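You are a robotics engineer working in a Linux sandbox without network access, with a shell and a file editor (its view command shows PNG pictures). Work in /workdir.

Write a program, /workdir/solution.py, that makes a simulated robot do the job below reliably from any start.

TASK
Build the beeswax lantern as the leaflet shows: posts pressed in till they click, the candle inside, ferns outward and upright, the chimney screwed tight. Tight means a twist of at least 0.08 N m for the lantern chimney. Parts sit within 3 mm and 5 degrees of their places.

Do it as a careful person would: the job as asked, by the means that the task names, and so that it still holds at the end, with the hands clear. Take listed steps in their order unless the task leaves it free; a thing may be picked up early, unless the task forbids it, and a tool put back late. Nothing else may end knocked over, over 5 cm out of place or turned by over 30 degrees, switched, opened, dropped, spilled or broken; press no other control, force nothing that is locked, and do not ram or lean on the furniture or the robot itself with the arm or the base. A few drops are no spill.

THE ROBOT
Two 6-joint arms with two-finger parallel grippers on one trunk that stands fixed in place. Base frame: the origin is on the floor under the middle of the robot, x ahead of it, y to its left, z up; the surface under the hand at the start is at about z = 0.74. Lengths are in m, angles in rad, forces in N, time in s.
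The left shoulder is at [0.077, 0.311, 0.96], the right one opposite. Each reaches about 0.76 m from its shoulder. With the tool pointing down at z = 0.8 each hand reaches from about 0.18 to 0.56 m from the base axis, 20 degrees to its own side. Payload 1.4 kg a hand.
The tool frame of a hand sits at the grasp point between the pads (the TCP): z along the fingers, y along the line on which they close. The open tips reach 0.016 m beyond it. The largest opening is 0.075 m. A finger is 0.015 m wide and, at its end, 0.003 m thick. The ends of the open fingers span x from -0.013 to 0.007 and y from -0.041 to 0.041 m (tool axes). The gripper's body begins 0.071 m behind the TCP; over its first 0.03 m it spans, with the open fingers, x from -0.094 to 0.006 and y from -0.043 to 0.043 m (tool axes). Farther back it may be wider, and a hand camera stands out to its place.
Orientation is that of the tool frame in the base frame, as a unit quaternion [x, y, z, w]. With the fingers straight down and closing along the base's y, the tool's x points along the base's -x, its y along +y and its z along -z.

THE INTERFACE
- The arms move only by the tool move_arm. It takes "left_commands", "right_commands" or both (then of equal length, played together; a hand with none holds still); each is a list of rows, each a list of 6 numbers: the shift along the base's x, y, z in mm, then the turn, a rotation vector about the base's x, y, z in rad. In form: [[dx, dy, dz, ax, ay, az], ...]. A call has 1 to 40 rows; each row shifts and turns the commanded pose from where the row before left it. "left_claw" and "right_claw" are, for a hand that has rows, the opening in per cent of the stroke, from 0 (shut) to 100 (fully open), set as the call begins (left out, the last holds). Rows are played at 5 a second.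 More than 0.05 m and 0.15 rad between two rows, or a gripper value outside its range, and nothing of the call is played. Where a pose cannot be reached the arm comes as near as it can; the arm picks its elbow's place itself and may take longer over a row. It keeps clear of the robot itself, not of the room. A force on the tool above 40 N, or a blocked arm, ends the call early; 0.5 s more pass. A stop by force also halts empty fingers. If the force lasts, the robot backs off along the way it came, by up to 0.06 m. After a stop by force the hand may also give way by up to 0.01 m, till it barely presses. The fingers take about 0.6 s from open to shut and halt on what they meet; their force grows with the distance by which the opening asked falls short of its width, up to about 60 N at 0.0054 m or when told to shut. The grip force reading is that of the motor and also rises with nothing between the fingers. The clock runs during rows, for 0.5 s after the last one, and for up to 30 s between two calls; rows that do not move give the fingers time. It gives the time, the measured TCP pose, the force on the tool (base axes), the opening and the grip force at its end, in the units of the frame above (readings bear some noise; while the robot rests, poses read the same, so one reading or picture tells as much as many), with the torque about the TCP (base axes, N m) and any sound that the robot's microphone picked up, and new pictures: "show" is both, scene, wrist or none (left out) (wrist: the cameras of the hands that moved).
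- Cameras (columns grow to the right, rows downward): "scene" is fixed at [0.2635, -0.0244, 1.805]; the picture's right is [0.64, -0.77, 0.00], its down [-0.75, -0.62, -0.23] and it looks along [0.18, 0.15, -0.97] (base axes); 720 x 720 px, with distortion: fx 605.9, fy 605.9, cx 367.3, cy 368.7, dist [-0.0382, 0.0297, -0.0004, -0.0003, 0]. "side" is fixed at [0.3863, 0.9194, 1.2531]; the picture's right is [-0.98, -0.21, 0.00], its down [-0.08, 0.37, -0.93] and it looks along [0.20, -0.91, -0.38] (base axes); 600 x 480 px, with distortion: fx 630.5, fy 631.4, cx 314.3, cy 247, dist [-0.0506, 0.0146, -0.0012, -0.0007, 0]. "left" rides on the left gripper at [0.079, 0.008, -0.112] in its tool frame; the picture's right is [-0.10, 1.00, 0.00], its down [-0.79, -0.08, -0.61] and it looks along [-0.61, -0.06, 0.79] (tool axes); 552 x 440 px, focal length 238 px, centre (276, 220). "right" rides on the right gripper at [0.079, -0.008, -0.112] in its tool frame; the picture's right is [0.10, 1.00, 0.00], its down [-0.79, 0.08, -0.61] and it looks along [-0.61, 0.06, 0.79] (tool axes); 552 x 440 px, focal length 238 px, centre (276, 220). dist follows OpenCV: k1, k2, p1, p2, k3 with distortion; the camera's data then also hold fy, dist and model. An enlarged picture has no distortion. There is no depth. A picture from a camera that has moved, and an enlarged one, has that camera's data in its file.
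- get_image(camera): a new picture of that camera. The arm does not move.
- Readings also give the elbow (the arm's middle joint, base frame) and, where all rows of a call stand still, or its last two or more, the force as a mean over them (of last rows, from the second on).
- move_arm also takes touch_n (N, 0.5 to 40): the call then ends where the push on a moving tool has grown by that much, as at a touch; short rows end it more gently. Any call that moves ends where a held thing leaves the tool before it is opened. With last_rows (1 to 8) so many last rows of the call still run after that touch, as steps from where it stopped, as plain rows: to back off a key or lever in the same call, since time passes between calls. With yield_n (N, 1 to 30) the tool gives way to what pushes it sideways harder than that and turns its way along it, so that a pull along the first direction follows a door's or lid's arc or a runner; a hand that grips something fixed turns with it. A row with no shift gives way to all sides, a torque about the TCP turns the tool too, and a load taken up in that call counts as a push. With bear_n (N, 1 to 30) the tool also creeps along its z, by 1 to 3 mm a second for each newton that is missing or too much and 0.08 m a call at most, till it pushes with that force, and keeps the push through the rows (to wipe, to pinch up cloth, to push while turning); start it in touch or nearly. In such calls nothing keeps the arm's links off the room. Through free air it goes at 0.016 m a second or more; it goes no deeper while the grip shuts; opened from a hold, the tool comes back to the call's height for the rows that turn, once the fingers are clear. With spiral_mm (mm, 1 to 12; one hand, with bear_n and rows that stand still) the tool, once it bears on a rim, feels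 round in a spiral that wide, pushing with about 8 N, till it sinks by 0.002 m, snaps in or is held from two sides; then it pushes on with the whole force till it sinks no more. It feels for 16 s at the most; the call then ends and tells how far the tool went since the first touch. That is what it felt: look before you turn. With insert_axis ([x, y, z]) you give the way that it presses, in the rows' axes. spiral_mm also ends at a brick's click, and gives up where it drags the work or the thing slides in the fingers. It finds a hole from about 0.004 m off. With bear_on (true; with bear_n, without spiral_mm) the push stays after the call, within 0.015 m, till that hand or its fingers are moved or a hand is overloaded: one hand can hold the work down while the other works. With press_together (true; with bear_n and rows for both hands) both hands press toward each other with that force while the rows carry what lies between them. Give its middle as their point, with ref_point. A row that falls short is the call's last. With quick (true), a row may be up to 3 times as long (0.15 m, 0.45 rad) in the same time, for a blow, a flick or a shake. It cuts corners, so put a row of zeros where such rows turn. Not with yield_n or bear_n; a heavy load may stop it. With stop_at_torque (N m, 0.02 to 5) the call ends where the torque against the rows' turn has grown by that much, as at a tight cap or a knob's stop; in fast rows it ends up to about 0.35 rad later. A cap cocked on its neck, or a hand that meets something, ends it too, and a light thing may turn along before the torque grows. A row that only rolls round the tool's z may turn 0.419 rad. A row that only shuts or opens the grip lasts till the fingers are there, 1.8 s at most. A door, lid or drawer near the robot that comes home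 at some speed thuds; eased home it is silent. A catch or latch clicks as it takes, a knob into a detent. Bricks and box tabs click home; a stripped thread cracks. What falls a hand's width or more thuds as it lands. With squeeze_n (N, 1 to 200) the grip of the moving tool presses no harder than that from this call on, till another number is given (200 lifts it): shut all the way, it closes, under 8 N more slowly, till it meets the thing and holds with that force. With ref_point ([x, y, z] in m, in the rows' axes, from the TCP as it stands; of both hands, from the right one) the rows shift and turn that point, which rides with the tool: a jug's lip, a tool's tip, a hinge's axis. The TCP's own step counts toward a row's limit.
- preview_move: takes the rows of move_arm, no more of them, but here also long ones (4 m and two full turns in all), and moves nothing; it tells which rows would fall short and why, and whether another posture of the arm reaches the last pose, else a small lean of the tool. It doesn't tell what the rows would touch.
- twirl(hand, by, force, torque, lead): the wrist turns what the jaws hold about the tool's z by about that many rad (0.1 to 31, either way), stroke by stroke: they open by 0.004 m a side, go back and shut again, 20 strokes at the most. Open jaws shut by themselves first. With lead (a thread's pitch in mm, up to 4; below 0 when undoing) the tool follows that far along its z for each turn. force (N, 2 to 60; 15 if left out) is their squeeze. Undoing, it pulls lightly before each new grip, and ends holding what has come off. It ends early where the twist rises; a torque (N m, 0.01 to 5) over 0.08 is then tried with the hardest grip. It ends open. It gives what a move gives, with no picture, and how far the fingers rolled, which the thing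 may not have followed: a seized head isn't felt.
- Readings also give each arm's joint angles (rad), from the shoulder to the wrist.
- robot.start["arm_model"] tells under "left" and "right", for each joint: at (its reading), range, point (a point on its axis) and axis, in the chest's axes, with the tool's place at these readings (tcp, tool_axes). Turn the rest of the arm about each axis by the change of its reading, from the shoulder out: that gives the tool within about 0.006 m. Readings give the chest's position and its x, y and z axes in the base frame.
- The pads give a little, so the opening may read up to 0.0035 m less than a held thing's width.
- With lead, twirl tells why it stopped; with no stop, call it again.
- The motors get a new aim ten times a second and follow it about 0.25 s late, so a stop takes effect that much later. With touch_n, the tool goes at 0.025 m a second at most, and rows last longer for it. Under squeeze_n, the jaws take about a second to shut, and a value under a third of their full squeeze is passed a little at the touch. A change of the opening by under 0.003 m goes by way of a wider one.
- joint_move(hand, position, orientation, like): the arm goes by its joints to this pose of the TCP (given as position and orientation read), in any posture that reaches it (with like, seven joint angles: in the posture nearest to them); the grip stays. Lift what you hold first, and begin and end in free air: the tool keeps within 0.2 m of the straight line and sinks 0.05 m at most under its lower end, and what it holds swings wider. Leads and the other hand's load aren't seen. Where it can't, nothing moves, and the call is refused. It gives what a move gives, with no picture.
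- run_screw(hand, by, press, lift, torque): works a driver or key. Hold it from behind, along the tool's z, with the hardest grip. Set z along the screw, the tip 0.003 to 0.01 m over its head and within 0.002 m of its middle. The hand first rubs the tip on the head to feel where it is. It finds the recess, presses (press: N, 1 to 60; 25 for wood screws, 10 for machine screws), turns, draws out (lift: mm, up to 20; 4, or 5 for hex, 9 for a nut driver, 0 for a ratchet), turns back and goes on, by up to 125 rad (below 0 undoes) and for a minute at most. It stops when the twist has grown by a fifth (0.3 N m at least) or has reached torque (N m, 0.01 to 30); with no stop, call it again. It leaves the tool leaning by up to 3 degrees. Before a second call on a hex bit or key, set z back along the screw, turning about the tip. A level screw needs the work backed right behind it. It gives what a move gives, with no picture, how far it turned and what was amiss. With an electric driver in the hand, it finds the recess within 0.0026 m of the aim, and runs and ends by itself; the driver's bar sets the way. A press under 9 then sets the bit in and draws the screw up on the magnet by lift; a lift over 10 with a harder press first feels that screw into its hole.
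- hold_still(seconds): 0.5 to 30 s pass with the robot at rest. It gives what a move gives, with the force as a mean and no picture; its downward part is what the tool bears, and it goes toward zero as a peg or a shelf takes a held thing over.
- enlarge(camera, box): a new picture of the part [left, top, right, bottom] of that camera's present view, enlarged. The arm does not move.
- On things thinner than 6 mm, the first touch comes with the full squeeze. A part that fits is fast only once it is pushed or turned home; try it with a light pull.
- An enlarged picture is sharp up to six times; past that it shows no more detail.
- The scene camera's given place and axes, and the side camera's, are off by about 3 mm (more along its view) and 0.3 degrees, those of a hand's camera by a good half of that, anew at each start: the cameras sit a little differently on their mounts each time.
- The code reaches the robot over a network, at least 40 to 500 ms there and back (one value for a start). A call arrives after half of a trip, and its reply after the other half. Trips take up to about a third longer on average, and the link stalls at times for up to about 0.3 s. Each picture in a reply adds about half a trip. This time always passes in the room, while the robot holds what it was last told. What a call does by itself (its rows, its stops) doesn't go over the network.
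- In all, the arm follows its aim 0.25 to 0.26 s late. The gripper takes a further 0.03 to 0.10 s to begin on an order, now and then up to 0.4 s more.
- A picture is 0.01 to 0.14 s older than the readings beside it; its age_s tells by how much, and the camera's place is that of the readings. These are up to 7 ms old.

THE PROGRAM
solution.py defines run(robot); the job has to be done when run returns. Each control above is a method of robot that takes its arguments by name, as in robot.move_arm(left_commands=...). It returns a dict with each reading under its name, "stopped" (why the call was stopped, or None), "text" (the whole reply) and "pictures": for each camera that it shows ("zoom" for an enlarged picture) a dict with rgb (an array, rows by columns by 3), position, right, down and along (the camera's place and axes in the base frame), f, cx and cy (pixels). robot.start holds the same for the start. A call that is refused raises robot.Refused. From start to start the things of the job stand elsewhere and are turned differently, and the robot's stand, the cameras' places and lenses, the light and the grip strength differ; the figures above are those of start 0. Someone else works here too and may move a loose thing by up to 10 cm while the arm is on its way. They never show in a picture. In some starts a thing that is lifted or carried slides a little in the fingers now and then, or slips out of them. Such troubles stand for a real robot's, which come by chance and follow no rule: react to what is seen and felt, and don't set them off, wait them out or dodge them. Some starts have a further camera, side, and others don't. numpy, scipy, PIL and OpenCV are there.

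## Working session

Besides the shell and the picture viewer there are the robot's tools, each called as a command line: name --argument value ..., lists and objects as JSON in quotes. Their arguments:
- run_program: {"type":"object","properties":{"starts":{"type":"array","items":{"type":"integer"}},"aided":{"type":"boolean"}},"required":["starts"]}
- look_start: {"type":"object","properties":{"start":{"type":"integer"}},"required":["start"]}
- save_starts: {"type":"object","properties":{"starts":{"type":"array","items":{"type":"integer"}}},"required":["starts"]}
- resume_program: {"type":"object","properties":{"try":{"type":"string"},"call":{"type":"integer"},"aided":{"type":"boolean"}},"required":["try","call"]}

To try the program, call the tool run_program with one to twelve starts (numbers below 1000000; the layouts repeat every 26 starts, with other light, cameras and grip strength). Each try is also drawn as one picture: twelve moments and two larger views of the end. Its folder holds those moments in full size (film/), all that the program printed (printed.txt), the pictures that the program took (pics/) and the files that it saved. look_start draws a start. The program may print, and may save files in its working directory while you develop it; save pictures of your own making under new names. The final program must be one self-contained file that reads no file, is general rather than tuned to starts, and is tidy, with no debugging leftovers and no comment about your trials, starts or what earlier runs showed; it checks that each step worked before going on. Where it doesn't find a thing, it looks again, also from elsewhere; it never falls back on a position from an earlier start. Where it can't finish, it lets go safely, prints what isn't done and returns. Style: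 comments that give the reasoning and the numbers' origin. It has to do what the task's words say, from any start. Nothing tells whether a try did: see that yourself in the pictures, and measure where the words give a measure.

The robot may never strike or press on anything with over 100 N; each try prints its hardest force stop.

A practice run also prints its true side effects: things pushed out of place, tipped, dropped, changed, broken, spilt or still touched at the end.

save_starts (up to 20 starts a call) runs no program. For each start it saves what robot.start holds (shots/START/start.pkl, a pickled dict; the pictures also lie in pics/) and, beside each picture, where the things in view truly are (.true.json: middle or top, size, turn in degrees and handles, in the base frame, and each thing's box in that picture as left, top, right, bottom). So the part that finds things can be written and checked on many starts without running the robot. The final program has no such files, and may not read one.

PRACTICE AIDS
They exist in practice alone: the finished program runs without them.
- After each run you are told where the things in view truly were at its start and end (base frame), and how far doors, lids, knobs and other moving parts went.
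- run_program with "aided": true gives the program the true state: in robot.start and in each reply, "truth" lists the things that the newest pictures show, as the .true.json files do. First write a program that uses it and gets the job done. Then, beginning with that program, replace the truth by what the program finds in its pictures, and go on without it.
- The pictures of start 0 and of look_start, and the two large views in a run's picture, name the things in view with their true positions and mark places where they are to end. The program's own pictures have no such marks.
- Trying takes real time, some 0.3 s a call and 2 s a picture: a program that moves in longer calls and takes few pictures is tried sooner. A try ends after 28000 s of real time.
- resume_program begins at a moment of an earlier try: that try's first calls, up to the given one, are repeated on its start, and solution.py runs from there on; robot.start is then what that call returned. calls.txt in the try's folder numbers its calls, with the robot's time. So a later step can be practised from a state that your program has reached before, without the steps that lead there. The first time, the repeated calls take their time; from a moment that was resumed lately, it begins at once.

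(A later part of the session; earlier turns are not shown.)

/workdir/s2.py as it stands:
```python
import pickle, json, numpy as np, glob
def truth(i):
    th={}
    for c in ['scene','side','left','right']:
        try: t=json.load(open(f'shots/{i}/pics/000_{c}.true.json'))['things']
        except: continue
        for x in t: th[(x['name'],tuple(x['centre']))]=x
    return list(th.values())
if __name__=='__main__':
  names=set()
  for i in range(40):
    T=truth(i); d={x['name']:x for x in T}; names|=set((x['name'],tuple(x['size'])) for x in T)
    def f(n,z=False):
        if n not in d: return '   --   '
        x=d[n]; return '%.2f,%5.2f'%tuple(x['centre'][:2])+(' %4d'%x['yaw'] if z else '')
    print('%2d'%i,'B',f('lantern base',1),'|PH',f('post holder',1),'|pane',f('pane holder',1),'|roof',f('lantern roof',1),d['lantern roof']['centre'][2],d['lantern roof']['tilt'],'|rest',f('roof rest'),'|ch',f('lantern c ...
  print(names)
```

```bash
cd /workdir && cat aid.py && cat t52.py t53.py t54.py && ls runs 2>/dev/null | tail -20; ls
```

```text
"""Development only: world from the truth, logging, drawing of fits, checkpoints."""
import sys; sys.path.insert(0,'/workdir')
from lib import *
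import lib,re,functools,traceback,s2
CWD=os.getcwd()
def start_number():
    return int(re.search(r'start(\d+)',CWD).group(1))
def truth_now():
    os.chdir('/workdir'); T=s2.truth(start_number()%26); os.chdir(CWD); return T
def world_from_truth(bench,T):
    d=dict(truth_poses(T)); th=bench.things
    for n in ('base','post holder','pane holder','roof','candle','chimney'):
        if n in d: th.append(Body(n,d[n]))
    for k in range(4):
        th.append(Body('post',shift((k-1.5)*0.048,0,0.008),bench.all('post holder')[0]))
        th.append(Body('pane',shift(0,(k-1.5)*0.04,0.006),bench.all('pane holder')[0]))
def extra(r): return [l for l in r['text'].split('\n') if not any(l.startswith(k) for k in('left_','right_','chest','t:','stops so far','left joints','right joints'))]
def rep(h,tag=''):
    print('  '*DEPTH[0]+'#%d'%h.robot.n,h.name[0],tag,(h.T[:3,3]*1000).round(1),'lag',((h.q-h.aim())*1000).round().astype(int),'F',h.force,'w',h.opening,h.reply[h.name+'_grip_force'],extra(h.reply) or '',flush=True)
COUNT=[0]; DEPTH=[0]; OPT=dict(draw=True,dump=True,mute=0)
def _hand_state(s): return {k:v for k,v in s.__dict__.items() if k not in('robot','reply')}
Hand.__getstate__=_hand_state
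def _view_state(s): return dict(s.__dict__,maps={},image=s.image.round().clip(0,255).astype(np.uint8))
def _view_set(s,d): s.__dict__.update(d,image=d['image'].astype(np.float32))
View.__getstate__=_view_state; View.__setstate__=_view_set
def draw(fit,tag='',scale=1.6):
    COUNT[0]+=1
    if OPT['draw']: sheet([overlay(v,fit,scale) for v in fit.views],'fit%03d.jpg'%COUNT[0],2)
    if OPT['dump']: pickle.dump(fit,open('fit%03d.pkl'%COUNT[0],'wb'))
    kinds={}
    for b in fit.bodies: kinds.setdefault(b.kind,[]).append(b)
    print('  '*DEPTH[0]+'fit',COUNT[0],tag,' '.join('%s %.2f/%d'%(k,*fit.support(v)) for k,v in kinds.items()),'|',' '.join('%s %s'%(getattr(f,'kind','f'),(fit.change(f)*1000).round(1).tolist()) for f in fit.frames if abs(fit.change(f)).max()>0.0003),flush=True)
def off(a,b): return (step_of(inverse(b)@a)*1000).round(1)
INFIT=[0]
def _wrapfit(name):
    f=getattr(Fit,name)
    @functools.wraps(f)
    def g(s,*a,**k):
        INFIT[0]+=1
        try: r=f(s,*a,**k)
        finally: INFIT[0]-=1
        if not INFIT[0] and TRACE[0] and not OPT['mute']: draw(s,name)
        return r
    setattr(Fit,name,g)
TRACE=[False]
def _short(a):
    if isinstance(a,Hand): return a.name
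    if isinstance(a,Body): return a.kind
    if isinstance(a,Grip): return 'grip(tilt %.0f)'%(np.degrees(np.arctan2(a.tool[2,0]*-1,-a.tool[2,2])))
    if isinstance(a,(float,int,str,bool)): return str(round(a,4) if isinstance(a,float) else a)
    if isinstance(a,np.ndarray) and a.shape==(4,4): return str((a[:3,3]*1000).round().astype(int))
    if isinstance(a,tuple): return '('+','.join(map(_short,a))+')'
    return '.'
def _wrapstep(cls,name):
    f=getattr(cls,name)
    @functools.wraps(f)
    def g(s,*a,**k):
        print('  '*DEPTH[0]+'> %s(%s) #%d'%(name,','.join(map(_short,a)),s.robot.n),flush=True); DEPTH[0]+=1
        try:
            r=f(s,*a,**k)
            if r is not None: print('  '*DEPTH[0]+'=',_short(r))
            if name in('press','sight') and a[0].held: print('  '*DEPTH[0]+'off',off(a[0].held.world(),a[1].world()))
            return r
        except Trouble as e:
            print('  '*DEPTH[0]+'!! TROUBLE',e,flush=True); raise
        finally: DEPTH[0]-=1
    setattr(cls,name,g)
def trace():
    TRACE[0]=True; sys.stdout=open('out.txt','w')
    _wrapfit('refine'); _wrapfit('locate')
    quiet={'other','all','family','screens','obstacles','strain','above','seats','park','apart_from','limbs','skin','nearest_hand','overviews','unmounted','vacant','steps','free_spots','choose','lower','pairing','site','hold_for','best_goal'}|set(getattr(lib,'QUIET',()))
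    for cls in Job.__mro__[:-1]:
        for name,f in list(cls.__dict__.items()):
            if callable(f) and not name.startswith('_') and name not in quiet: _wrapstep(cls,name)
    ff=Job.find_ferns
    def f2(s):
        ff(s); print('FERNS',[round(yaw_of(p.T)/DEG) for p in s.all('pane')],flush=True)
    f2.__name__='find_ferns'; Job.find_ferns=f2
    find=Chart.find; match=Chart.match
    def fi(s,t,*a):
        OPT['mute']+=1; r=find(s,t,*a); OPT['mute']-=1; print('  '*DEPTH[0]+'FIND',t.kind,round(r,2),_short(t.T),round(yaw_of(t.T)/DEG),flush=True); return r
    def ma(s,t,*a):
        OPT['mute']+=1; r=match(s,t,*a); OPT['mute']-=1
        if not OPT['mute'] and r[0]: print('  '*DEPTH[0]+'MATCH',t.kind,round(r[0],2),_short(t.T),round(yaw_of(t.T)/DEG),flush=True)
        return r
    Chart.find=fi; Chart.match=ma
    play=Hand.play; steer=Hand.steer; ins=[0]
    def p(s,*a,**k):
        r=play(s,*a,**k)
        if not ins[0] or extra(s.reply): rep(s,'claw %.3f'%k['claw'] if k.get('claw') is not None else '')
        return r
    def st(s,frame,goal,*a,**k):
        n=s.robot.n; ins[0]+=1
        try: r=steer(s,frame,goal,*a,**k)
        finally: ins[0]-=1
        if s.robot.n>n: print('  '*DEPTH[0]+'steer',r,s.robot.n-n,off(frame.world(),goal))
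        return r
    Hand.play=p; Hand.steer=st
def checkpoint(job,name):
    h=job.hands[0]; h.wait(1)
    pickle.dump({k:v for k,v in job.__dict__.items() if k!='robot'},open('state_%s.pkl'%name,'wb')); print('CHECKPOINT',name,job.robot.n,time.strftime('%H:%M:%S'),flush=True)
def restore(robot,path):
    job=Job.__new__(Job); job.__dict__.update(pickle.load(open('/workdir/runs/'+path,'rb'))); job.robot=robot; job.__dict__.setdefault('lookout',None)
    for h in job.hands:
        h.robot=robot; h.note(robot.start); h.__dict__.setdefault('misplaced',[]); h.regain_command()
    if not job.all('trunk'): job.things.append(Body('trunk',np.eye(4)))
    for t in job.things:
        if t.kind in SHAPES: t.shape=SHAPES[t.kind]
    return job
def devrun(robot,state=None,only=None,setup=None):
    r=Log(robot)
    j=restore(r,state) if state else Job(r)
    if setup: setup(j)
    try:
        for k,step in enumerate(j.steps()):
            if only and k not in only: continue
            if k<getattr(j,'at',0): continue
            j.at=k
            if k: checkpoint(j,str(k))
            j.attempt(step)
        print('ALL DONE'); print('ALL DONE',r.n,file=sys.__stdout__)
    except Trouble as t: print('GAVE UP',t); print('GAVE UP',step.__name__,t,file=sys.__stdout__)
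    except Exception: traceback.print_exc(file=sys.stdout); sys.stdout.flush(); raise
    j.clear_hands()
    sys.stdout.flush()
def show(run,*numbers,scale=1.3,out='/workdir/v/f.jpg',cols=2):
    ims=[]
    for n in numbers:
        fit=pickle.load(open('/workdir/runs/%s/fit%03d.pkl'%(run,n),'rb')); ims+=[overlay(v,fit,scale) for v in fit.views]
    sheet(ims,out,cols)
from t25 import *
def state(path):
    j=Job.__new__(Job); j.__dict__.update(pickle.load(open('/workdir/runs/'+path,'rb')))
    for t in j.things:
        if t.kind in SHAPES: t.shape=SHAPES[t.kind]
    return j
if __name__=='__main__':
  j=state('040_start268/state_13.pkl'); roof,=j.all('roof'); h=j.hands[0]
  print(roof.T, lean_of(roof.T)/DEG, j.all('roof rest')[0].T[:3,3], j.all('leaflet')[0].T[:3,3], h.calibration.state[:6])
  ob=Obstacles(j.apart_from(roof),table=False)
  for g in GRIPS['roof']:
    res=[]
    for turn in turns(4):
        T=roof.T@turn@g.tool; q,sp=h.joints_for(T); res.append((sp,h.ease(q,sp),ob.clearance(T,gripper_skin(g.opening)),apply(T,PALM_SKIN)[:,2].min()-TABLE))
    print(round(tilt(g)),np.array(max(res)).round(3))
  print(say(j.hold_for(roof,HOOKS['roof'][0],roof.T)))
"""roof feasibility with radial shifts"""
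from t25 import *
for i in map(int,sys.argv[1:]):
  out='%2d'%i; t0=time.time()
  for extra in (0,0.012):
    j=job(i); j.base.T=j.site()[0]; roof,=j.all('roof'); h=j.nearest_hand(roof)
    j.things=[t for t in j.things if t.kind not in('post','pane','candle')]
    d=rot_z(bearing(h.name,roof.T[:3,3]))@(extra,0,0)
    for t in j.things:
        if t.kind in CUES or t.kind=='leaflet': t.T=shift(*d)@t.T
    def mount(part,seats,mouth,tol,forces,clear=0.028):
        global out
        r=j.choose(part,GRIPS[part.kind],seats,mouth+clear); out+=' '+say(r)
    def drag(t,grips,goal,*a,**k):
        global out
        out+=' DRAG %.0fmm '%(gap(t.T,goal)[0]*1000)+say(j.hold_for(t,grips,goal)); t.T=goal
    j.drag=drag; j.mount=mount; out+=' |'
    try: j.mount_roof()
    except Trouble as e: out+=' !!'+str(e)
  print(out,'%.0fs'%(time.time()-t0),flush=True)
from t52 import *
j=state('040_start268/state_13.pkl'); t0=time.time()
def mount(part,seats,mouth,tol,forces,clear=0.028): print(say(j.choose(part,GRIPS[part.kind],seats,mouth+clear)))
def drag(t,grips,goal,*a,**k): print('DRAG',(goal[:3,3]-t.T[:3,3])*1000,say(j.hold_for(t,grips,goal))); t.T=goal
j.drag=drag; j.mount=mount; j.mount_roof(); print(time.time()-t0)
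039_start221
039_start306
039_start332
039_start358
040_start266
040_start267
040_start268
040_start273
040_start276
040_start278
040_start279
040_start281
040_start283
040_start284
040_start321
040_start384
041_start209
041_start242
041_start268
041_start294
__pycache__
aid.py
build.sh
dev.py
dims.py
e35.py
e37.py
e41.py
ed.py
exp.py
jl.py
k0.py
kin.py
lib.py
old
peek.sh
pics
runs
s2.py
seg.sh
shots
solution.py
src
start0
sumry.py
sumry.txt
t1.py
t10.py
t11.py
t12.py
t13.py
t14.py
t15.py
t16.py
t17.py
t18.py
t19.py
t2.py
t20.py
t21.py
t22.py
t23.py
t24.py
t25.py
t26.py
t27.py
t28.py
t29.py
t3.py
t30.py
t31.py
t32.py
t33.py
t34.py
t35.py
t36.py
t37.py
t38.py
t39.py
t4.py
t40.py
t41.py
t42.py
t43.py
t44.py
t45.py
t46.py
t47.py
t48.py
t49.py
t5.py
t50.py
t51.py
t52.py
t53.py
t54.py
t55.py
t6.py
t7.py
t8.py
t9.py
traced.py
v
```

```bash
cd /workdir && ls runs/040_start268 | head -30; python3 t52.py; grep -n "roof rest" -r src | head -20; grep -n "def settled" -A22 src/35_survey.py; python3 - <<'E'
import s2
for i in range(26):
    T=s2.truth(i)
    print(i,[(t['name'],t.get('middle') or t.get('top'),t.get('turn')) for t in T if 'roof' in t['name']])
E
```

```text
calls.txt
film.png
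fit001.pkl
fit002.pkl
fit003.pkl
fit005.pkl
fit006.pkl
fit007.pkl
fit010.pkl
fit011.pkl
fit012.pkl
fit015.pkl
fit016.pkl
fit017.pkl
fit023.pkl
fit024.pkl
fit025.pkl
fit028.pkl
fit029.pkl
fit030.pkl
fit033.pkl
fit034.pkl
fit035.pkl
fit038.pkl
fit039.pkl
fit040.pkl
fit043.pkl
fit044.pkl
fit045.pkl
fit048.pkl
[[ 0.5166  0.8547  0.0512  0.724 ]
 [-0.8561  0.5164  0.019   0.2884]
 [-0.0102 -0.0537  0.9985  0.7488]
 [ 0.      0.      0.      1.    ]] 3.132750556435985 [0.6518 0.2743 0.74  ] [ 0.748 -0.1    0.74 ] [ 0.001  -0.0025 -0.0021 -0.1045  0.021   0.0165]
15 [-0.114 -1.14   0.003  0.094]
15 [-0.12  -1.197  0.014  0.095]
5 [-0.129 -1.294  0.011  0.096]
5 [-0.121 -1.208  0.003  0.097]
25 [-0.09  -0.901  0.003  0.085]
25 [-0.081 -0.811  0.013  0.089]
35 [-0.067 -0.674  0.003  0.062]
35 [-0.044 -0.435  0.013  0.067]
45 [-0.046 -0.46   0.003  0.037]
45 [-0.008 -0.083  0.012  0.042]
15 [-0.054 -0.54   0.009  0.079]
15 [-0.076 -0.76   0.003  0.074]
3.0l48
src/25_parts.py:125:          "pane holder": pane_holder_shape(), "roof rest": rest_shape(), "leaflet": leaflet_shape(),
src/70_work.py:236:                    score -= 0.2 * (thing.kind == "roof rest")
src/35_survey.py:15:        "roof rest": ([PINE], 0.012, 0.05)}
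src/35_survey.py:18:            "pane holder": 2, "post holder": 2, "roof rest": 2}
27:def settled(thing):
28-    """A thing's pose once it has come to rest upright below where it is; the roof may lie on its 12 mm rest."""
29-    T = thing.world()
30-    return standing(*T[:2, 3], yaw_of(T), TABLE + 0.006 * (thing.kind == "roof"))
31-
32-
33-def tints(colours):
34-    red, green, blue = np.moveaxis(np.log(colours + 8), -1, 0)
35-    return np.stack([red - green, blue - green, green], -1)
36-
37-
38-class Chart:
39-    """A view redrawn from straight above, on a grid over the table."""
40-    GRID = 0.004
41-    PLACES = np.stack(np.meshgrid(np.arange(0.16, 1.04, GRID), np.arange(-0.66, 0.66, GRID), indexing="ij"), -1)
42-
43-    def __init__(self, view):
44-        self.view = view
45-        level, shown = self.level(0)
46-        # The table top fills most of the space ahead of the robot.
47-        ahead = shown & (abs(self.PLACES - (0.5, 0)) < (0.2, 0.5)).all(-1)
48-        self.table = np.median(level[ahead], 0) if ahead.any() else np.zeros(3)
49-
0 [('lantern roof', None, None), ('roof rest', None, None)]
1 [('lantern roof', None, None), ('roof rest', None, None)]
2 [('lantern roof', None, None), ('roof rest', None, None)]
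3 [('lantern roof', None, None), ('roof rest', None, None)]
4 [('lantern roof', None, None), ('roof rest', None, None)]
5 [('lantern roof', None, None), ('roof rest', None, None)]
6 [('lantern roof', None, None)]
7 [('lantern roof', None, None), ('roof rest', None, None)]
8 [('lantern roof', None, None)]
9 [('lantern roof', None, None), ('roof rest', None, None)]
10 [('lantern roof', None, None), ('roof rest', None, None)]
11 [('lantern roof', None, None), ('roof rest', None, None)]
12 [('lantern roof', None, None), ('roof rest', None, None)]
13 [('lantern roof', None, None)]
14 [('lantern roof', None, None), ('roof rest', None, None)]
15 [('lantern roof', None, None), ('roof rest', None, None)]
16 [('lantern roof', None, None)]
17 [('lantern roof', None, None), ('roof rest', None, None)]
18 [('lantern roof', None, None), ('roof rest', None, None)]
19 [('lantern roof', None, None), ('roof rest', None, None)]
20 [('lantern roof', None, None)]
21 [('lantern roof', None, None), ('roof rest', None, None)]
22 [('lantern roof', None, None)]
23 [('lantern roof', None, None), ('roof rest', None, None)]
24 [('lantern roof', None, None), ('roof rest', None, None)]
25 [('lantern roof', None, None), ('roof rest', None, None)]
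```

```bash
cd /workdir && cat src/40_hand.py; sed -n 1,181p src/25_parts.py | grep -n -i "roof" 
```

```text
# ---------------------------------------------------------------------------
# A hand: where it truly is, and how to move it finely
# ---------------------------------------------------------------------------
class Trouble(Exception):
    """A step did not work."""


class Calibration:
    """A Kalman filter on what sets the true hand apart from its readings.

    The state holds six joint offsets, the shift and tilt of the arm's foot,
    four joints' give under their load, a shift at the tool, and a small rest
    that holds only near the present posture.
    """
    SPREAD = np.array([0.003, 0.008, 0.008, 0.035, 0.03, 0.03] + [0.01, 0.01, 0.007] + [0.011] * 3
                      + [0.0006, 0.0006, 0.003, 0.003] + [0.0015] * 3 + [0.0008] * 3 + [0.003] * 3)
    GIVE = np.array([0.0007, 0.0003, 0.003, 0.002])     # rad per N m at joints 2 to 5
    PLAY = np.array([0.0023, 0, 0, 0, 0.0008, 0.0005])  # joints whose weight does not take up their play

    def __init__(self, name):
        self.name = name
        self.state = np.zeros(len(self.SPREAD))
        self.state[12:16] = self.GIVE
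        self.doubt = np.diag(self.SPREAD ** 2)
        self.slack = np.zeros(6)

    def terms(self, q):
        T, points, axes = chain(self.name, q)
        back = T[:3, :3].T
        J = block_diag(back, back) @ jacobian(self.name, q)
        masses = [(1.2, (points[1] + points[2]) / 2, 2), (1.2, (points[2] + points[3]) / 2, 3),
                  (0.85, points[4], 5), (0.7, apply(T, (-0.04, 0, -0.11)), 6)]
        load = [sum(np.cross(at - points[j], (0, 0, -9.81 * kg)) @ axes[j] for kg, at, joints in masses if joints > j)
                for j in range(1, 5)]
        lever = np.cross(np.eye(3), T[:3, 3] - (0.42, 0.1 * SIDE[self.name], 0.85)).T
        foot = np.block([[back, back @ lever], [np.zeros((3, 3)), back]])
        return np.hstack([J, foot, J[:, 1:5] * load, np.eye(6)[:, :3], np.eye(6)]), J

    def slack_after(self, turn):
        return np.clip(self.slack - turn, -self.PLAY, self.PLAY)

    def moved(self, turn):
        """The joints turned: the play is taken up, and the local rest fades."""
        self.slack = self.slack_after(turn)
        stays = math.exp(-norm(turn) / 0.5)
        self.state[-6:] *= stays
        self.doubt[-6:] *= stays
        self.doubt[:, -6:] *= stays
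        self.doubt[-6:, -6:] += np.diag(self.SPREAD[-6:] ** 2) * (1 - stays ** 2)

    def error(self, q, slack):
        X, J = self.terms(q)
        return X @ self.state + J @ slack

    def spread(self, q):
        X = self.terms(q)[0]
        return X @ self.doubt @ X.T

    def learn(self, q, error, doubt):
        """Takes over an error measured by a fit that began from this filter's own guess."""
        self.doubt[-6:, -6:] += np.diag(self.SPREAD[-6:] ** 2) * 0.2
        X = self.terms(q)[0]
        S = X @ self.doubt @ X.T
        gain = self.doubt @ X.T @ np.linalg.inv(S)
        self.state += gain @ (error - self.error(q, self.slack))
        self.doubt -= gain @ (S - doubt) @ gain.T


class Hand(Body):
    """A hand as a body at its true pose, with its readings and its command."""
    margin = 0.002
    # The joints' stiffness (N m/rad: torque over deflection in the readings), how far
    # friction holds each behind its command, and how much that lag scatters (rad).
    STIFFNESS = np.array([80.0, 80.0, 80.0, 10.0, 10.0, 10.0])
    LAG = np.array([0.003, 0.0105, 0.0055, 0.0035, 0.0047, 0.004])
    JERK = np.array([0.0015, 0.003, 0.0023, 0.002, 0.0017, 0.002])

    def __init__(self, robot, name):
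        super().__init__("hand", np.eye(4), shape=PALM)
        self.robot, self.name = robot, name
        self.calibration = Calibration(name)
        self.q = None
        self.held = self.grip = None        # the part in the fingers, and how it is held
        self.clicked = False
        self.note(robot.start)
        self.regain_command()
        self.misplaced = []
        # The camera's place on the hand, as its data give it.
        turn = {"left": (-0.4958, -0.5467, 1.6017), "right": (-0.5336, -0.4831, 1.4159)}[name]
        self.camera = Frame(pose(rotation(turn), (0.079, 0.0077 * SIDE[name], -0.1123)), self)

    def note(self, reply):
        self.reply = reply
        self.opening = reply[self.name + "_gripper_width"]
        self.shape = gripper_shape(self.opening)
        self.force = np.array(reply[self.name + "_wrist_force"])
        # A post snaps into its socket and pops out of it.
        heard = " ".join(line for line in reply["text"].splitlines() if line.startswith("heard"))
        self.clicked = "snap" in heard or self.clicked and "pop" not in heard
        # The joint angles are the finest reading of the pose; the third of the seven is a dummy.
        self.note_joints(np.delete(reply[self.name + "_joint angles"], 2))

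    def note_joints(self, q):
        if self.q is not None:
            self.calibration.moved(q - self.q)
        self.q, self.read = q, forward(self.name, q)
        self.T = self.read @ nudge(self.calibration.error(q, self.calibration.slack))

    def hold(self, thing, grip):
        thing.attach(self)
        self.held, self.grip, self.clicked = thing, grip, False

    def release(self):
        thing, self.held = self.held, None
        if thing:
            thing.attach(None)
        return thing

    def spread(self):
        return self.calibration.spread(self.q)

    def learn(self, fit):
        self.calibration.learn(self.q, step_of(inverse(self.read) @ self.T), fit.doubt(self))

    def joints_for(self, T):
        """What the joints will read when the hand is truly at T, and the reach to spare."""
        read = T
        for _ in range(2):
            q = solve_joints(self.name, read)[0]
            read = T @ inverse(nudge(self.calibration.error(q, self.calibration.slack_after(q - self.q))))
        return solve_joints(self.name, read)

    def joint_high(self):
        """The joints' upper ends as they read.

        Joint 4 meets its stop early by its offset, and the readings go wrong when it is pressed
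        against it. The offset counts twice, as the filter puts a share of it on other terms.
        """
        return JOINT_HIGH - np.eye(6)[3] * 2 * max(0.0, self.calibration.state[3])

    def ease(self, q, spare):
        """How far joint angles lie inside the arm's range, in rad; 0.1 m of spare reach counts as 1 rad."""
        return min((q - JOINT_LOW).min(), (self.joint_high() - q).min(), spare * 10)

    def joints_near(self, T):
        """Joint angles for a true pose; where the arm is too short for it, the hand leans outward about its TCP."""
        across = rot_z(bearing(self.name, T[:3, 3]))[:, 1]
        for lean in np.arange(0, 0.2, 0.005):
            q, spare = self.joints_for(pose(rotation(-lean * across) @ T[:3, :3], T[:3, 3]))
            if q[3] < self.joint_high()[3] - 0.015 and spare > 0.002:
                break
        return np.minimum(within_range(self.name, q), self.joint_high())

    def view(self, points=None, least=100):
        """A picture from this hand's camera: all of it, or enlarged round the points."""
        if points is None:
            picture = self.robot.get_image(camera=self.name)["pictures"][self.name]
        else:
            local = apply(inverse(self.camera.world()), points)
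            pixels = local[:, :2] / np.maximum(local[:, 2:], 0.02) * 238 + (276, 220)
            picture = zoom(self.robot, self.name, pixels, (552, 440), least)
        # The camera's data carry the readings to a further decimal, apart from a constant shift.
        C = camera_pose(picture)
        self.misplaced.append(C[:3, 3] - (self.read @ self.camera.T)[:3, 3])
        C[:3, 3] -= np.mean(self.misplaced, 0)
        self.note_joints(solve_joints(self.name, C @ inverse(self.camera.T))[0])
        return View(picture, self.camera)

    def play(self, path, claw=None, **options):
        """Plays commanded joint angles, one set a row; False if the call was stopped."""
        rows = [self.command]
        for B in [forward(self.name, within_range(self.name, q)) for q in path]:
            distance, angle = gap(rows[-1], B)
            # A row may span 0.05 m and 0.15 rad at the most.
            count, A = max(1, math.ceil(max(distance / 0.045, angle / 0.14))), rows[-1]
            rows += [between(A, B, (k + 1) / count) for k in range(count)]
        for first in range(1, len(rows), 40):
            call = {self.name + "_commands": [self.row_to(T) for T in rows[first:first + 40]], **options}
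            if claw is not None:
                call[self.name + "_claw"] = float(np.clip(claw / FULL_OPENING * 100, 0, 100))
            try:
                self.note(self.robot.move_arm(**call))
            except self.robot.Refused as refusal:
                self.regain_command()
                raise Trouble("a move was refused: %s" % refusal)
            halted = self.reply["stopped"] or "out of reach" in self.reply["text"]
            if halted:
                self.regain_command()
                if "other arm" in self.reply["text"]:
                    raise Trouble("the arms are in each other's way")
            if self.held and self.grip.width and self.opening < EMPTY:
                thing = self.release()
                thing.T = settled(thing)
                raise Trouble("the %s slipped out of the fingers" % thing.kind)
            if halted:
                return False
        return True

    def row_to(self, T):
        """The next row. The robot counts in tenths of a mm, so the command is kept as it is rounded."""
        way = (T[:3, 3] - self.command[:3, 3]).round(4)
        turn = rotation_vector(T[:3, :3] @ self.command[:3, :3].T).round(4)
        self.command = pose(rotation(turn) @ self.command[:3, :3], self.command[:3, 3] + way)
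        return [*(way * 1000).tolist(), *turn.tolist()]

    def regain_command(self):
        """Rows add to the last command, which no reading tells; a move to a given pose sets it anew."""
        reply, self.command = self.reply, self.read
        try:
            self.note(self.robot.joint_move(hand=self.name, position=self.read[:3, 3].tolist(),
                                            orientation=Rotation.from_matrix(self.read[:3, :3]).as_quat().tolist(),
                                            like=np.insert(self.q, 2, 0).tolist()))
        except self.robot.Refused:
            pass    # The robot puts the command of a stopped call close to the measured pose.
        self.reply = reply

    def aim(self):
        return solve_joints(self.name, self.command)[0]

    def wait(self, rows=2, **options):
        return self.play([self.aim()] * rows, **options)

    def follow(self, path, **options):
        """Goes through joint angles, with each joint's command ahead by its friction's lag."""
        path = np.array([self.q] + list(path))
        lead, rows = np.clip(self.aim() - self.q, -self.LAG, self.LAG), []
        for step, q in zip(np.diff(path, axis=0), path[1:]):
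            # A joint that hardly moves keeps its lead; one that moves needs all of it.
            lead = np.clip(lead + step * 6, -self.LAG, self.LAG)
            rows.append(q + lead)
        return self.play(rows + rows[-1:], **options)

    def glide(self, T, step=0.006, **options):
        """A straight move to a true pose, by `step` m a row."""
        distance, angle = gap(self.T, T)
        count = max(1, math.ceil(max(distance, angle * 0.2) / step))
        return self.follow([self.joints_near(between(self.T, T, (k + 1) / count)) for k in range(count)], **options)

    def steer(self, frame, goal, tolerance, tries=10):
        """Brings a frame that rides with the hand to within `tolerance` (goal's axes) of a pose.

        Each joint that is moved lands a little at random, so only those are moved
        whose gain is worth more than their scatter.
        """
        scale = block_diag(goal[:3, :3].T, goal[:3, :3].T) / np.array(tolerance)[:, None]
        for attempt in range(tries + 1):
            now = frame.world()
            error = scale @ np.concatenate([goal[:3, 3] - now[:3, 3], rotation_vector(goal[:3, :3] @ now[:3, :3].T)])
            if abs(error).max() < 1 or attempt == tries:
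                break
            J = jacobian(self.name, self.q)
            J[:3] += np.cross(J[3:].T, now[:3, 3] - self.read[:3, 3]).T
            J = scale @ J
            scatter = norm(J, axis=0) ** 2 * self.JERK ** 2
            options = []
            for used in itertools.product((0, 1), repeat=6):
                if any(used):
                    A = J * used
                    turn = np.linalg.solve(A.T @ A + np.eye(6) * 400, A.T @ error)
                    options.append((norm(A @ turn - error) ** 2 + 0.5 * scatter @ used, turn))
            turn = min(options, key=lambda option: option[0])[1]
            way, lead = np.sign(turn), self.aim() - self.q
            # A joint that sticks though it has its usual lead keeps what it has.
            lead = np.where(way == 0, lead * 0.5, way * np.maximum(self.LAG, way * lead))
            if not self.play([self.q + turn + lead] * 2):
                return False
        return abs(error).max() < 1

    def yielding(self, q, force, point, torque=0.0):
        """The command that presses with `force` at a point (base frame) while the joints stay at q."""
        T = forward(self.name, q)
        wrench = np.concatenate([force, np.cross(point - T[:3, 3], force) + torque])
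        return q + jacobian(self.name, q).T @ wrench / self.STIFFNESS


5:SOCKET_AT = 0.052                   # sockets, pins and the roof's holes, from the middle
12:ROOF_HALF, ROOF_THICK, RING_TOP = 0.066, 0.010, 0.013
51:def roof_shape():
53:    shape.box(span(0, ROOF_HALF), span(0, ROOF_HALF), (0, ROOF_THICK), 0.005, foot=0.7)
55:    shape.circle(RING_INNER, ROOF_THICK + 0.001, 24, weight=0.5)
57:        shape.circle(0.0033, ROOF_THICK, 8, (sx * SOCKET_AT, sy * SOCKET_AT))
58:    return shape.bound(span(0, ROOF_HALF), span(0, ROOF_HALF), (0, RING_TOP))
123:SHAPES = {"base": base_shape(), "post": post_shape(), "pane": pane_shape(), "roof": roof_shape(),
125:          "pane holder": pane_holder_shape(), "roof rest": rest_shape(), "leaflet": leaflet_shape(),
```

```bash
cd /workdir && grep -n "def rest_shape" -A12 src/25_parts.py; python3 - <<'E'
import s2
from lib import *
print([t for t in s2.truth(7) if 'roof' in t['name']])
for i in range(26):
    T=s2.truth(i)
    o=[]
    for t in T:
        if 'roof' in t['name']:
            k=[x for x in t if x not in('name','box')]
            o.append({x:t[x] for x in k if 'size' not in x})
    print(i,o)
E
cat runs/041_start268/printed.txt | tail -20; ls runs/041_start268/
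```

```text
96:def rest_shape():
97-    shape = Shape()
98-    for x in (-0.035, 0.035):
99-        shape.box(span(x, 0.006), span(0, 0.05), (0, 0.012), 0.006, foot=0)
100-    shape.box(span(0, 0.029), span(0, 0.006), (0, 0.012), 0.006, foot=0)
101-    return shape.bound(span(0, 0.041), span(0, 0.05), (0, 0.012))
102-
103-
104-def leaflet_shape():
105-    """A board that leans back by 36 degrees from its lower edge; its bounds have 0.01 m to spare."""
106-    shape, lean = Shape(), pose(rot_y(36 * DEG))
107-    extent = (-0.01, 0.04), span(0, 0.225), (0, 0.34)
108-    shape.solids.append(block((0, 0.002), span(0, 0.21), (0, 0.33)).moved(lean))
[{'name': 'lantern roof', 'centre': [0.585, 0.275, 0.755], 'size': [0.132, 0.132, 0.013], 'yaw': -83.0, 'tilt': 6, 'foot_top_z': [0.74, 0.77], 'box': [531, 300, 552, 317]}, {'name': 'roof rest', 'centre': [0.515, 0.231, 0.746], 'size': [0.082, 0.1, 0.012], 'yaw': -58.0, 'tilt': 0, 'foot_top_z': [0.74, 0.752]}]
0 [{'centre': [0.587, 0.19, 0.746], 'yaw': 162.0, 'tilt': 0, 'foot_top_z': [0.74, 0.753]}, {'centre': [0.603, 0.355, 0.746], 'yaw': -90.0, 'tilt': 0, 'foot_top_z': [0.74, 0.752]}]
1 [{'centre': [0.734, 0.375, 0.746], 'yaw': 162.0, 'tilt': 0, 'foot_top_z': [0.74, 0.753]}, {'centre': [0.603, 0.405, 0.746], 'yaw': -90.0, 'tilt': 0, 'foot_top_z': [0.74, 0.752]}]
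2 [{'centre': [0.573, 0.241, 0.758], 'yaw': -80.0, 'tilt': 0, 'foot_top_z': [0.752, 0.765]}, {'centre': [0.553, 0.255, 0.746], 'yaw': -90.0, 'tilt': 0, 'foot_top_z': [0.74, 0.752]}]
3 [{'centre': [0.544, 0.489, 0.746], 'yaw': -166.0, 'tilt': 0, 'foot_top_z': [0.74, 0.753]}, {'centre': [0.603, 0.355, 0.746], 'yaw': -90.0, 'tilt': 0, 'foot_top_z': [0.74, 0.752]}]
4 [{'centre': [0.611, 0.278, 0.755], 'yaw': -96.0, 'tilt': 6, 'foot_top_z': [0.74, 0.769]}, {'centre': [0.553, 0.355, 0.746], 'yaw': -90.0, 'tilt': 0, 'foot_top_z': [0.74, 0.752]}]
5 [{'centre': [0.664, 0.38, 0.754], 'yaw': -46.0, 'tilt': 6, 'foot_top_z': [0.74, 0.767]}, {'centre': [0.553, 0.355, 0.746], 'yaw': -90.0, 'tilt': 0, 'foot_top_z': [0.74, 0.752]}]
6 [{'centre': [0.75, 0.218, 0.746], 'yaw': -156.0, 'tilt': 0, 'foot_top_z': [0.74, 0.753]}]
7 [{'centre': [0.585, 0.275, 0.755], 'yaw': -83.0, 'tilt': 6, 'foot_top_z': [0.74, 0.77]}, {'centre': [0.515, 0.231, 0.746], 'yaw': -58.0, 'tilt': 0, 'foot_top_z': [0.74, 0.752]}]
8 [{'centre': [0.722, 0.289, 0.756], 'yaw': -148.0, 'tilt': 8, 'foot_top_z': [0.74, 0.772]}]
9 [{'centre': [0.529, 0.474, 0.753], 'yaw': 134.0, 'tilt': 4, 'foot_top_z': [0.74, 0.766]}, {'centre': [0.553, 0.355, 0.746], 'yaw': -90.0, 'tilt': 0, 'foot_top_z': [0.74, 0.752]}]
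10 [{'centre': [0.639, 0.399, 0.758], 'yaw': 120.0, 'tilt': 0, 'foot_top_z': [0.752, 0.765]}, {'centre': [0.624, 0.366, 0.746], 'yaw': -106.0, 'tilt': 0, 'foot_top_z': [0.74, 0.752]}]
11 [{'centre': [0.665, 0.131, 0.746], 'yaw': 67.0, 'tilt': 0, 'foot_top_z': [0.74, 0.753]}, {'centre': [0.653, 0.355, 0.746], 'yaw': -90.0, 'tilt': 0, 'foot_top_z': [0.74, 0.752]}]
12 [{'centre': [0.669, 0.356, 0.754], 'yaw': 74.0, 'tilt': 5, 'foot_top_z': [0.74, 0.767]}, {'centre': [0.612, 0.276, 0.746], 'yaw': -124.0, 'tilt': 0, 'foot_top_z': [0.74, 0.752]}]
13 [{'centre': [0.662, 0.259, 0.754], 'yaw': 145.0, 'tilt': 5, 'foot_top_z': [0.74, 0.768]}]
14 [{'centre': [0.693, 0.33, 0.756], 'yaw': 108.0, 'tilt': 6, 'foot_top_z': [0.74, 0.772]}, {'centre': [0.631, 0.322, 0.746], 'yaw': -125.0, 'tilt': 0, 'foot_top_z': [0.74, 0.752]}]
15 [{'centre': [0.56, 0.427, 0.757], 'yaw': -48.0, 'tilt': 7, 'foot_top_z': [0.74, 0.774]}, {'centre': [0.562, 0.371, 0.746], 'yaw': -82.0, 'tilt': 0, 'foot_top_z': [0.74, 0.752]}]
16 [{'centre': [0.683, 0.213, 0.755], 'yaw': -94.0, 'tilt': 7, 'foot_top_z': [0.74, 0.77]}]
17 [{'centre': [0.593, 0.272, 0.754], 'yaw': -11.0, 'tilt': 7, 'foot_top_z': [0.74, 0.769]}, {'centre': [0.566, 0.355, 0.746], 'yaw': -103.0, 'tilt': 0, 'foot_top_z': [0.74, 0.752]}]
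18 [{'centre': [0.326, 0.121, 0.746], 'yaw': 90.0, 'tilt': 0, 'foot_top_z': [0.74, 0.753]}, {'centre': [0.603, 0.305, 0.746], 'yaw': -90.0, 'tilt': 0, 'foot_top_z': [0.74, 0.752]}]
19 [{'centre': [0.572, 0.133, 0.746], 'yaw': 97.0, 'tilt': 0, 'foot_top_z': [0.74, 0.753]}, {'centre': [0.603, 0.305, 0.746], 'yaw': -90.0, 'tilt': 0, 'foot_top_z': [0.74, 0.752]}]
20 [{'centre': [0.674, 0.324, 0.754], 'yaw': 0.0, 'tilt': 7, 'foot_top_z': [0.74, 0.768]}]
21 [{'centre': [0.587, 0.416, 0.758], 'yaw': 45.0, 'tilt': 0, 'foot_top_z': [0.752, 0.765]}, {'centre': [0.549, 0.393, 0.746], 'yaw': -125.0, 'tilt': 0, 'foot_top_z': [0.74, 0.752]}]
22 [{'centre': [0.651, 0.351, 0.754], 'yaw': 104.0, 'tilt': 5, 'foot_top_z': [0.74, 0.767]}]
23 [{'centre': [0.545, 0.272, 0.753], 'yaw': -76.0, 'tilt': 5, 'foot_top_z': [0.74, 0.766]}, {'centre': [0.558, 0.375, 0.746], 'yaw': -85.0, 'tilt': 0, 'foot_top_z': [0.74, 0.752]}]
24 [{'centre': [0.642, 0.172, 0.755], 'yaw': -39.0, 'tilt': 5, 'foot_top_z': [0.74, 0.77]}, {'centre': [0.603, 0.255, 0.746], 'yaw': -90.0, 'tilt': 0, 'foot_top_z': [0.74, 0.752]}]
25 [{'centre': [0.762, 0.193, 0.746], 'yaw': 47.0, 'tilt': 0, 'foot_top_z': [0.74, 0.753]}, {'centre': [0.553, 0.255, 0.746], 'yaw': -90.0, 'tilt': 0, 'foot_top_z': [0.74, 0.752]}]
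ALL DONE 205
calls.txt
film
film.png
fit001.pkl
fit002.pkl
fit003.pkl
fit004.pkl
fit005.pkl
fit006.pkl
fit007.pkl
fit008.pkl
fit009.pkl
fit010.pkl
fit011.pkl
fit012.pkl
fit013.pkl
fit014.pkl
fit015.pkl
fit016.pkl
fit017.pkl
fit018.pkl
fit019.pkl
fit020.pkl
fit021.pkl
fit022.pkl
fit023.pkl
fit024.pkl
fit025.pkl
fit026.pkl
fit027.pkl
fit028.pkl
fit029.pkl
log.pkl
out.txt
pics
printed.txt
solution.py
state_1.pkl
state_2.pkl
state_3.pkl
```

```bash
cd /workdir && for d in runs/*; do n=${d##*start}; if [ $((n%26)) -eq 8 ]; then echo $d $(tail -1 $d/printed.txt); fi; done; grep -n "mount_roof" -A70 runs/041_start268/out.txt | cut -c1-210 | head -110
```

```text
runs/035_start34 ALL DONE 114
runs/036_start242 GAVE UP mount_post the post does not go in
runs/040_start268 GAVE UP mount_roof the roof is out of reach
runs/041_start242 ALL DONE 139
runs/041_start268 ALL DONE 205
runs/041_start294 ALL DONE 169
68:  > mount_roof() #41
69-    > draw_nearer(roof,(0.035,0.05,0.07,0.1,0.13),.) #41
70-      > drag(roof,.,[700 314 749],2.5,1.5) #41
71-        > reach_for(left,roof,grip(tilt 0)) #41
72-          > travel(right,[ 252 -461 1020]) #41
73-            #42 r  [ 250.  -459.8 1020.6] lag [ 7  9 -4  1  4  8] F [ 2.1 -0.3  0.8] w 0.055 0.1 
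74-          > travel(left,[704 276 813]) #43
75-            #44 l claw 0.000 [704.7 274.6 814.6] lag [ -2  -8 -17  14  -8  -3] F [0.9 0.1 1.4] w 0.0 38.4 
76-          > look(left,roof) #45
77-            fit 6 locate roof 0.44/349 | hand [-2.2, 3.3, -4.5, 3.3, -4.7, -5.6] roof [0.8, 3.8, -2.9, -66.3, -27.7, -18.5]
78-            fit 7 locate roof 0.79/348 | hand [-6.0, 4.0, -2.7, 1.6, -7.4, -4.4] roof [2.4, 1.7, -0.1, -95.3, -8.5, -3.6]
79-          #48 l  [718.9 280.8 758.7] lag [  2  47 -54  52   2  -5] F [ 3.9  0.3 -1.9] w 0.0 38.8 
80-          > look(left,roof) #48
81-            fit 8 locate roof 0.09/262 | hand [-1.1, -0.1, 0.1, -2.0, 2.5, 1.3] roof [1.0, -0.4, 0.3, 2.6, 0.0, 3.5]
82-            fit 9 locate roof 0.09/262 | hand [-1.1, -0.1, 0.1, -2.0, 2.5, 1.3] roof [1.0, -0.4, 0.3, 2.6, 0.0, 3.5]
83-            fit 10 locate roof 0.10/300 | hand [0.7, 4.3, 2.4, -5.0, -3.3, 0.4] roof [-4.9, 13.2, 0.1, -0.2, -0.2, -74.5]
84-            !! TROUBLE the roof is not where it was
85-          !! TROUBLE the roof is not where it was
86-        !! TROUBLE the roof is not where it was
87-      !! TROUBLE the roof is not where it was
88-    !! TROUBLE the roof is not where it was
89-  > withdraw(left) #50
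90-    #51 l  [719.1 280.5 824.8] lag [ -1 -26  30 -22   3  -5] F [-8.7 -0.2  0.4] w 0.0 38.5 
91-  > withdraw(right) #51
92-  > survey() #51
93-    > travel(left,[ 252  461 1020]) #51
94-      #53 l  [ 241.5  452.2 1003.2] lag [ 2  0 16  0 -2  0] F [-1.3 -1.2 -1.6] w 0.0 38.4 ['stopped in row 22 (left hand): the arm was blocked; the commanded pose is now the measured one']
95-      !! TROUBLE the left hand was stopped on its way
96-    !! TROUBLE the left hand was stopped on its way
97-  > withdraw(left) #53
98-  > withdraw(right) #53
99-  > survey() #53
100-    MATCH base 1.0 [306 -52 740] -90
101-    MATCH roof 0.83 [724 288 751] -59
102-    MATCH candle 0.94 [ 641 -201  740] -90
103-    MATCH chimney 0.82 [489 445 740] -90
104-    MATCH pane holder 0.83 [ 391 -316  740] -72
105-    MATCH post holder 0.76 [464 222 740] -120
106-    MATCH roof rest 0.81 [652 275 740] -55
107:  > mount_roof() #54
108-    > draw_nearer(roof,(0.035,0.05,0.07,0.1,0.13),.) #54
109-      > drag(roof,.,[695 302 748],2.5,1.5) #54
110-        > reach_for(left,roof,grip(tilt 0)) #54
111-          > travel(left,[700 296 808]) #54
112-            #55 l claw 0.000 [698.  295.5 806.4] lag [ -1 -13  13   3  -3   7] F [-2.4  1.5 -0.1] w 0.0 38.5 
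113-          > look(left,roof) #56
114-            fit 11 locate roof 0.92/360 | hand [-2.0, 0.7, 0.7, 0.1, -2.4, 0.8] roof [-2.3, 0.4, -0.2, 2.7, 3.2, -2.0]
115-          #59 l  [719.8 297.2 777.1] lag [  2 -12   3   5   1   9] F [-3.8 -0.2  0.6] w 0.0 38.6 
116-          > look(left,roof) #59
117-            fit 12 locate roof 0.92/295 | hand [-0.2, -0.8, -1.0, 0.0, -0.2, -0.3] roof [0.4, 1.4, 0.0, 0.6, 0.4, 1.1]
118-          steer True 5 [ -0.1  -0.4   0.3 -15.   -1.8   2.5]
119-          #67 l  [721.8 296.4 761.6] lag [ 0 -7 -6 10  0 -1] F [-2.1  0.7  0.4] w 0.0 38.3 
120-        #68 l  [720.9 296.5 761.3] lag [  0 -16   2 -26   5  -6] F [ 3.3 -0.2  0.5] w 0.0 38.9 
121-        #69 l  [690.2 309.4 760.7] lag [  8  -8 -30 -66   0 -10] F [ 4.9 -0.6  1.2] w 0.0 38.1 
122-        > let_go(left,grip(tilt 0)) #69
123-          #70 l  [692.2 309.3 762.8] lag [ 1  1 -5 -4  0 -2] F [0.  0.7 0. ] w 0.0 38.4 
124-          #71 l claw 0.000 [691.6 309.3 762. ] lag [ 1  1 -3 -4  0 -2] F [ 0.5 -0.6  0.5] w 0.0 38.6 
125-          #72 l  [690.  309.  775.1] lag [-3 20 -5 -4 -2 -3] F [ 0.8  0.6 -1. ] w 0.0 39.3 
126-        > withdraw(left) #72
127-          #73 l  [689.6 309.1 800.1] lag [-3 21  3 -6 -6 -3] F [ 0.1  0.4 -0.3] w 0.0 38.3 
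128-        > look(left,roof) #73
129-          fit 13 locate roof 0.92/324 | hand [0.1, 0.2, -0.2, -1.1, 0.1, 0.4] roof [0.4, -1.7, -0.0, -0.6, 0.2, -7.7]
130-    > draw_nearer(roof,(0.035,0.05,0.07,0.1,0.13),.) #75
131-      > drag(roof,.,[682 333 748],2.5,1.5) #75
132-        > reach_for(left,roof,grip(tilt 0)) #75
133-          > travel(left,[680 317 813]) #75
134-            #76 l claw 0.000 [678.2 316.2 803.3] lag [  3   0  19 -20   1   5] F [-2.5 -0.3 -0.2] w 0.0 38.8 
135-          > look(left,roof) #77
136-            fit 14 locate roof 0.93/328 | hand [0.2, -0.7, 0.4, 3.1, 4.8, -1.1] roof [0.6, 0.3, 0.1, -0.1, -2.0, -0.8]
137-          #80 l  [694.8 311.8 779.5] lag [ -6 -10  -5  22  -8  -5] F [-1.1  0.7  0.1] w 0.0 38.3 
138-          > look(left,roof) #80
139-            fit 15 locate roof 0.92/311 | hand [-0.5, -1.2, -0.7, 0.2, 0.6, 0.2] roof [0.8, 1.7, 0.1, -0.3, -0.4, 1.2]
140-          steer False 6 [  0.5  -0.9  -1.5 -23.1   1.7   4.1]
141-          #89 l  [699.  311.1 765.2] lag [ -4 -18  18 -11  -4   1] F [-2.6  0.9  1.2] w 0.0 38.4 
142-        #90 l  [695.2 311.1 763.4] lag [ -2 -21  12 -14   0  -3] F [-1.  -0.1  1.1] w 0.0 38.7 
143-        #91 l  [676.7 349.4 761.3] lag [ 13  -6 -21 -38 -15  -3] F [ 4.8 -1.7  1.4] w 0.0 38.7 
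144-        > let_go(left,grip(tilt 0)) #91
145-          #92 l  [678.6 348.6 760.4] lag [  2   2   7 -21  -5   0] F [-0.3 -0.9  0.6] w 0.0 38.4 
146-          #93 l claw 0.000 [678.9 348.7 761.6] lag [  2   0   7 -21  -5   2] F [ 2.8 -0.5 -0.5] w 0.0 38.9 
147-          #94 l  [676.9 347.8 775.3] lag [-2 18  6 -1 -3  3] F [ 0.6  0.3 -1.4] w 0.0 38.5 
148-        > withdraw(left) #94
149-          #95 l  [676.1 347.8 802. ] lag [ -1  14  11 -10   1   3] F [ 1.  -0.4 -0.9] w 0.0 38.9 
150-        > look(left,roof) #95
151-          fit 16 locate roof 0.91/329 | hand [-0.0, -0.1, 0.1, -0.1, -0.9, -1.0] roof [1.7, -0.3, 0.0, 0.8, 0.9, -16.1]
152-    > set_aside(roof,.) #97
153-      > take(left,roof,grip(tilt 45)) #97
154-        > reach_for(left,roof,grip(tilt 45)) #97
155-          > travel(left,[641 362 817]) #97
156-            #98 l claw 0.059 [642.7 358.5 843.7] lag [  2 -47 -36  51 -22   6] F [-2.9 -0.8  8.5] w 0.06 0.2 
157-          > look(left,roof) #99
158-            fit 17 locate roof 0.92/404 | hand [-0.5, 0.7, 0.4, 0.5, -4.2, -1.7] roof [-0.4, -0.5, 0.0, 1.4, 2.7, 5.6]
159-          #102 l  [665.2 362.2 845.2] lag [  6 -88 -62  78 -48  10] F [ 4.8  0.4 18.9] w 0.06 0.1 
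160-          > look(left,roof) #102
161-            fit 18 locate roof 0.59/283 | hand [2.2, 1.7, -1.4, 0.5, -1.4, -2.4] roof [2.7, -1.9, 0.2, 2.8, 2.0, 0.1]
162-            fit 19 locate roof 0.58/283 | hand [2.2, 1.7, -1.4, 0.5, -1.4, -2.5] roof [2.7, -1.9, 0.2, 2.8, 2.0, 0.2]
163-            fit 20 locate roof 0.59/283 | hand [0.8, 0.1, 0.3, 0.7, -1.6, -2.3] roof [4.9, -3.5, 0.2, 3.1, 2.1, -0.1]
164-          #106 l  [685.8 360.  820.3] lag [  1  34 -51  47   5  -1] F [-1.3 -0.4 -0.3] w 0.06 0.1 ['stopped in row 3 (left hand): the arm was blocked (hand on something outside); the commanded pose is now t
165-          steer False 2 [ -36.2  -22.3  -19.7   99.4  -90.4 -105.2]
166-          #107 l  [669.2 371.7 774.8] lag [  2 -11 -14 -29  -3   5] F [3.7 0.2 1.3] w 0.0599 0.1 
167-          #108 l  [663.1 370.9 784.4] lag [ -3 -28  45 -47   4   3] F [-1.4  0.4  1.1] w 0.0598 0.0 
168-          steer False 6 [ 6.2  1.7  3.4  0.8 -1.5 -1.2]
169-          #115 l  [661.3 370.4 763. ] lag [ -1  19 -51  18  -2   5] F [5.  0.3 1.6] w 0.0599 0.0 
170-          steer False 4 [-21.1  -5.2 -13.8  31.5 -66.3 -29.9]
171-        > pinch(left,roof,grip(tilt 45)) #119
172-          #120 l claw 0.000 [656.8 370.6 773.5] lag [   0  -84   12 -128   11   12] F [-1.4 -0.8  7.2] w 0.0002 39.0 
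173-          > let_go(left,grip(tilt 45)) #120
174-            #121 l  [658.3 370.1 775.7] lag [ 2 -4  2 -7  4 -1] F [2.9 0.1 0.5] w 0.0002 38.7 
175-            #122 l claw 0.056 [658.4 371.  775.3] lag [  2  -5   7 -13   9   0] F [4.3 0.2 0.4] w 0.0553 0.0 
176-            #123 l  [659.1 371.1 796.1] lag [ 1 19 -6 -1  3  4] F [ 7.1 -0.2 -1.8] w 0.0553 0.2 
177-          !! TROUBLE the fingers missed the roof
```

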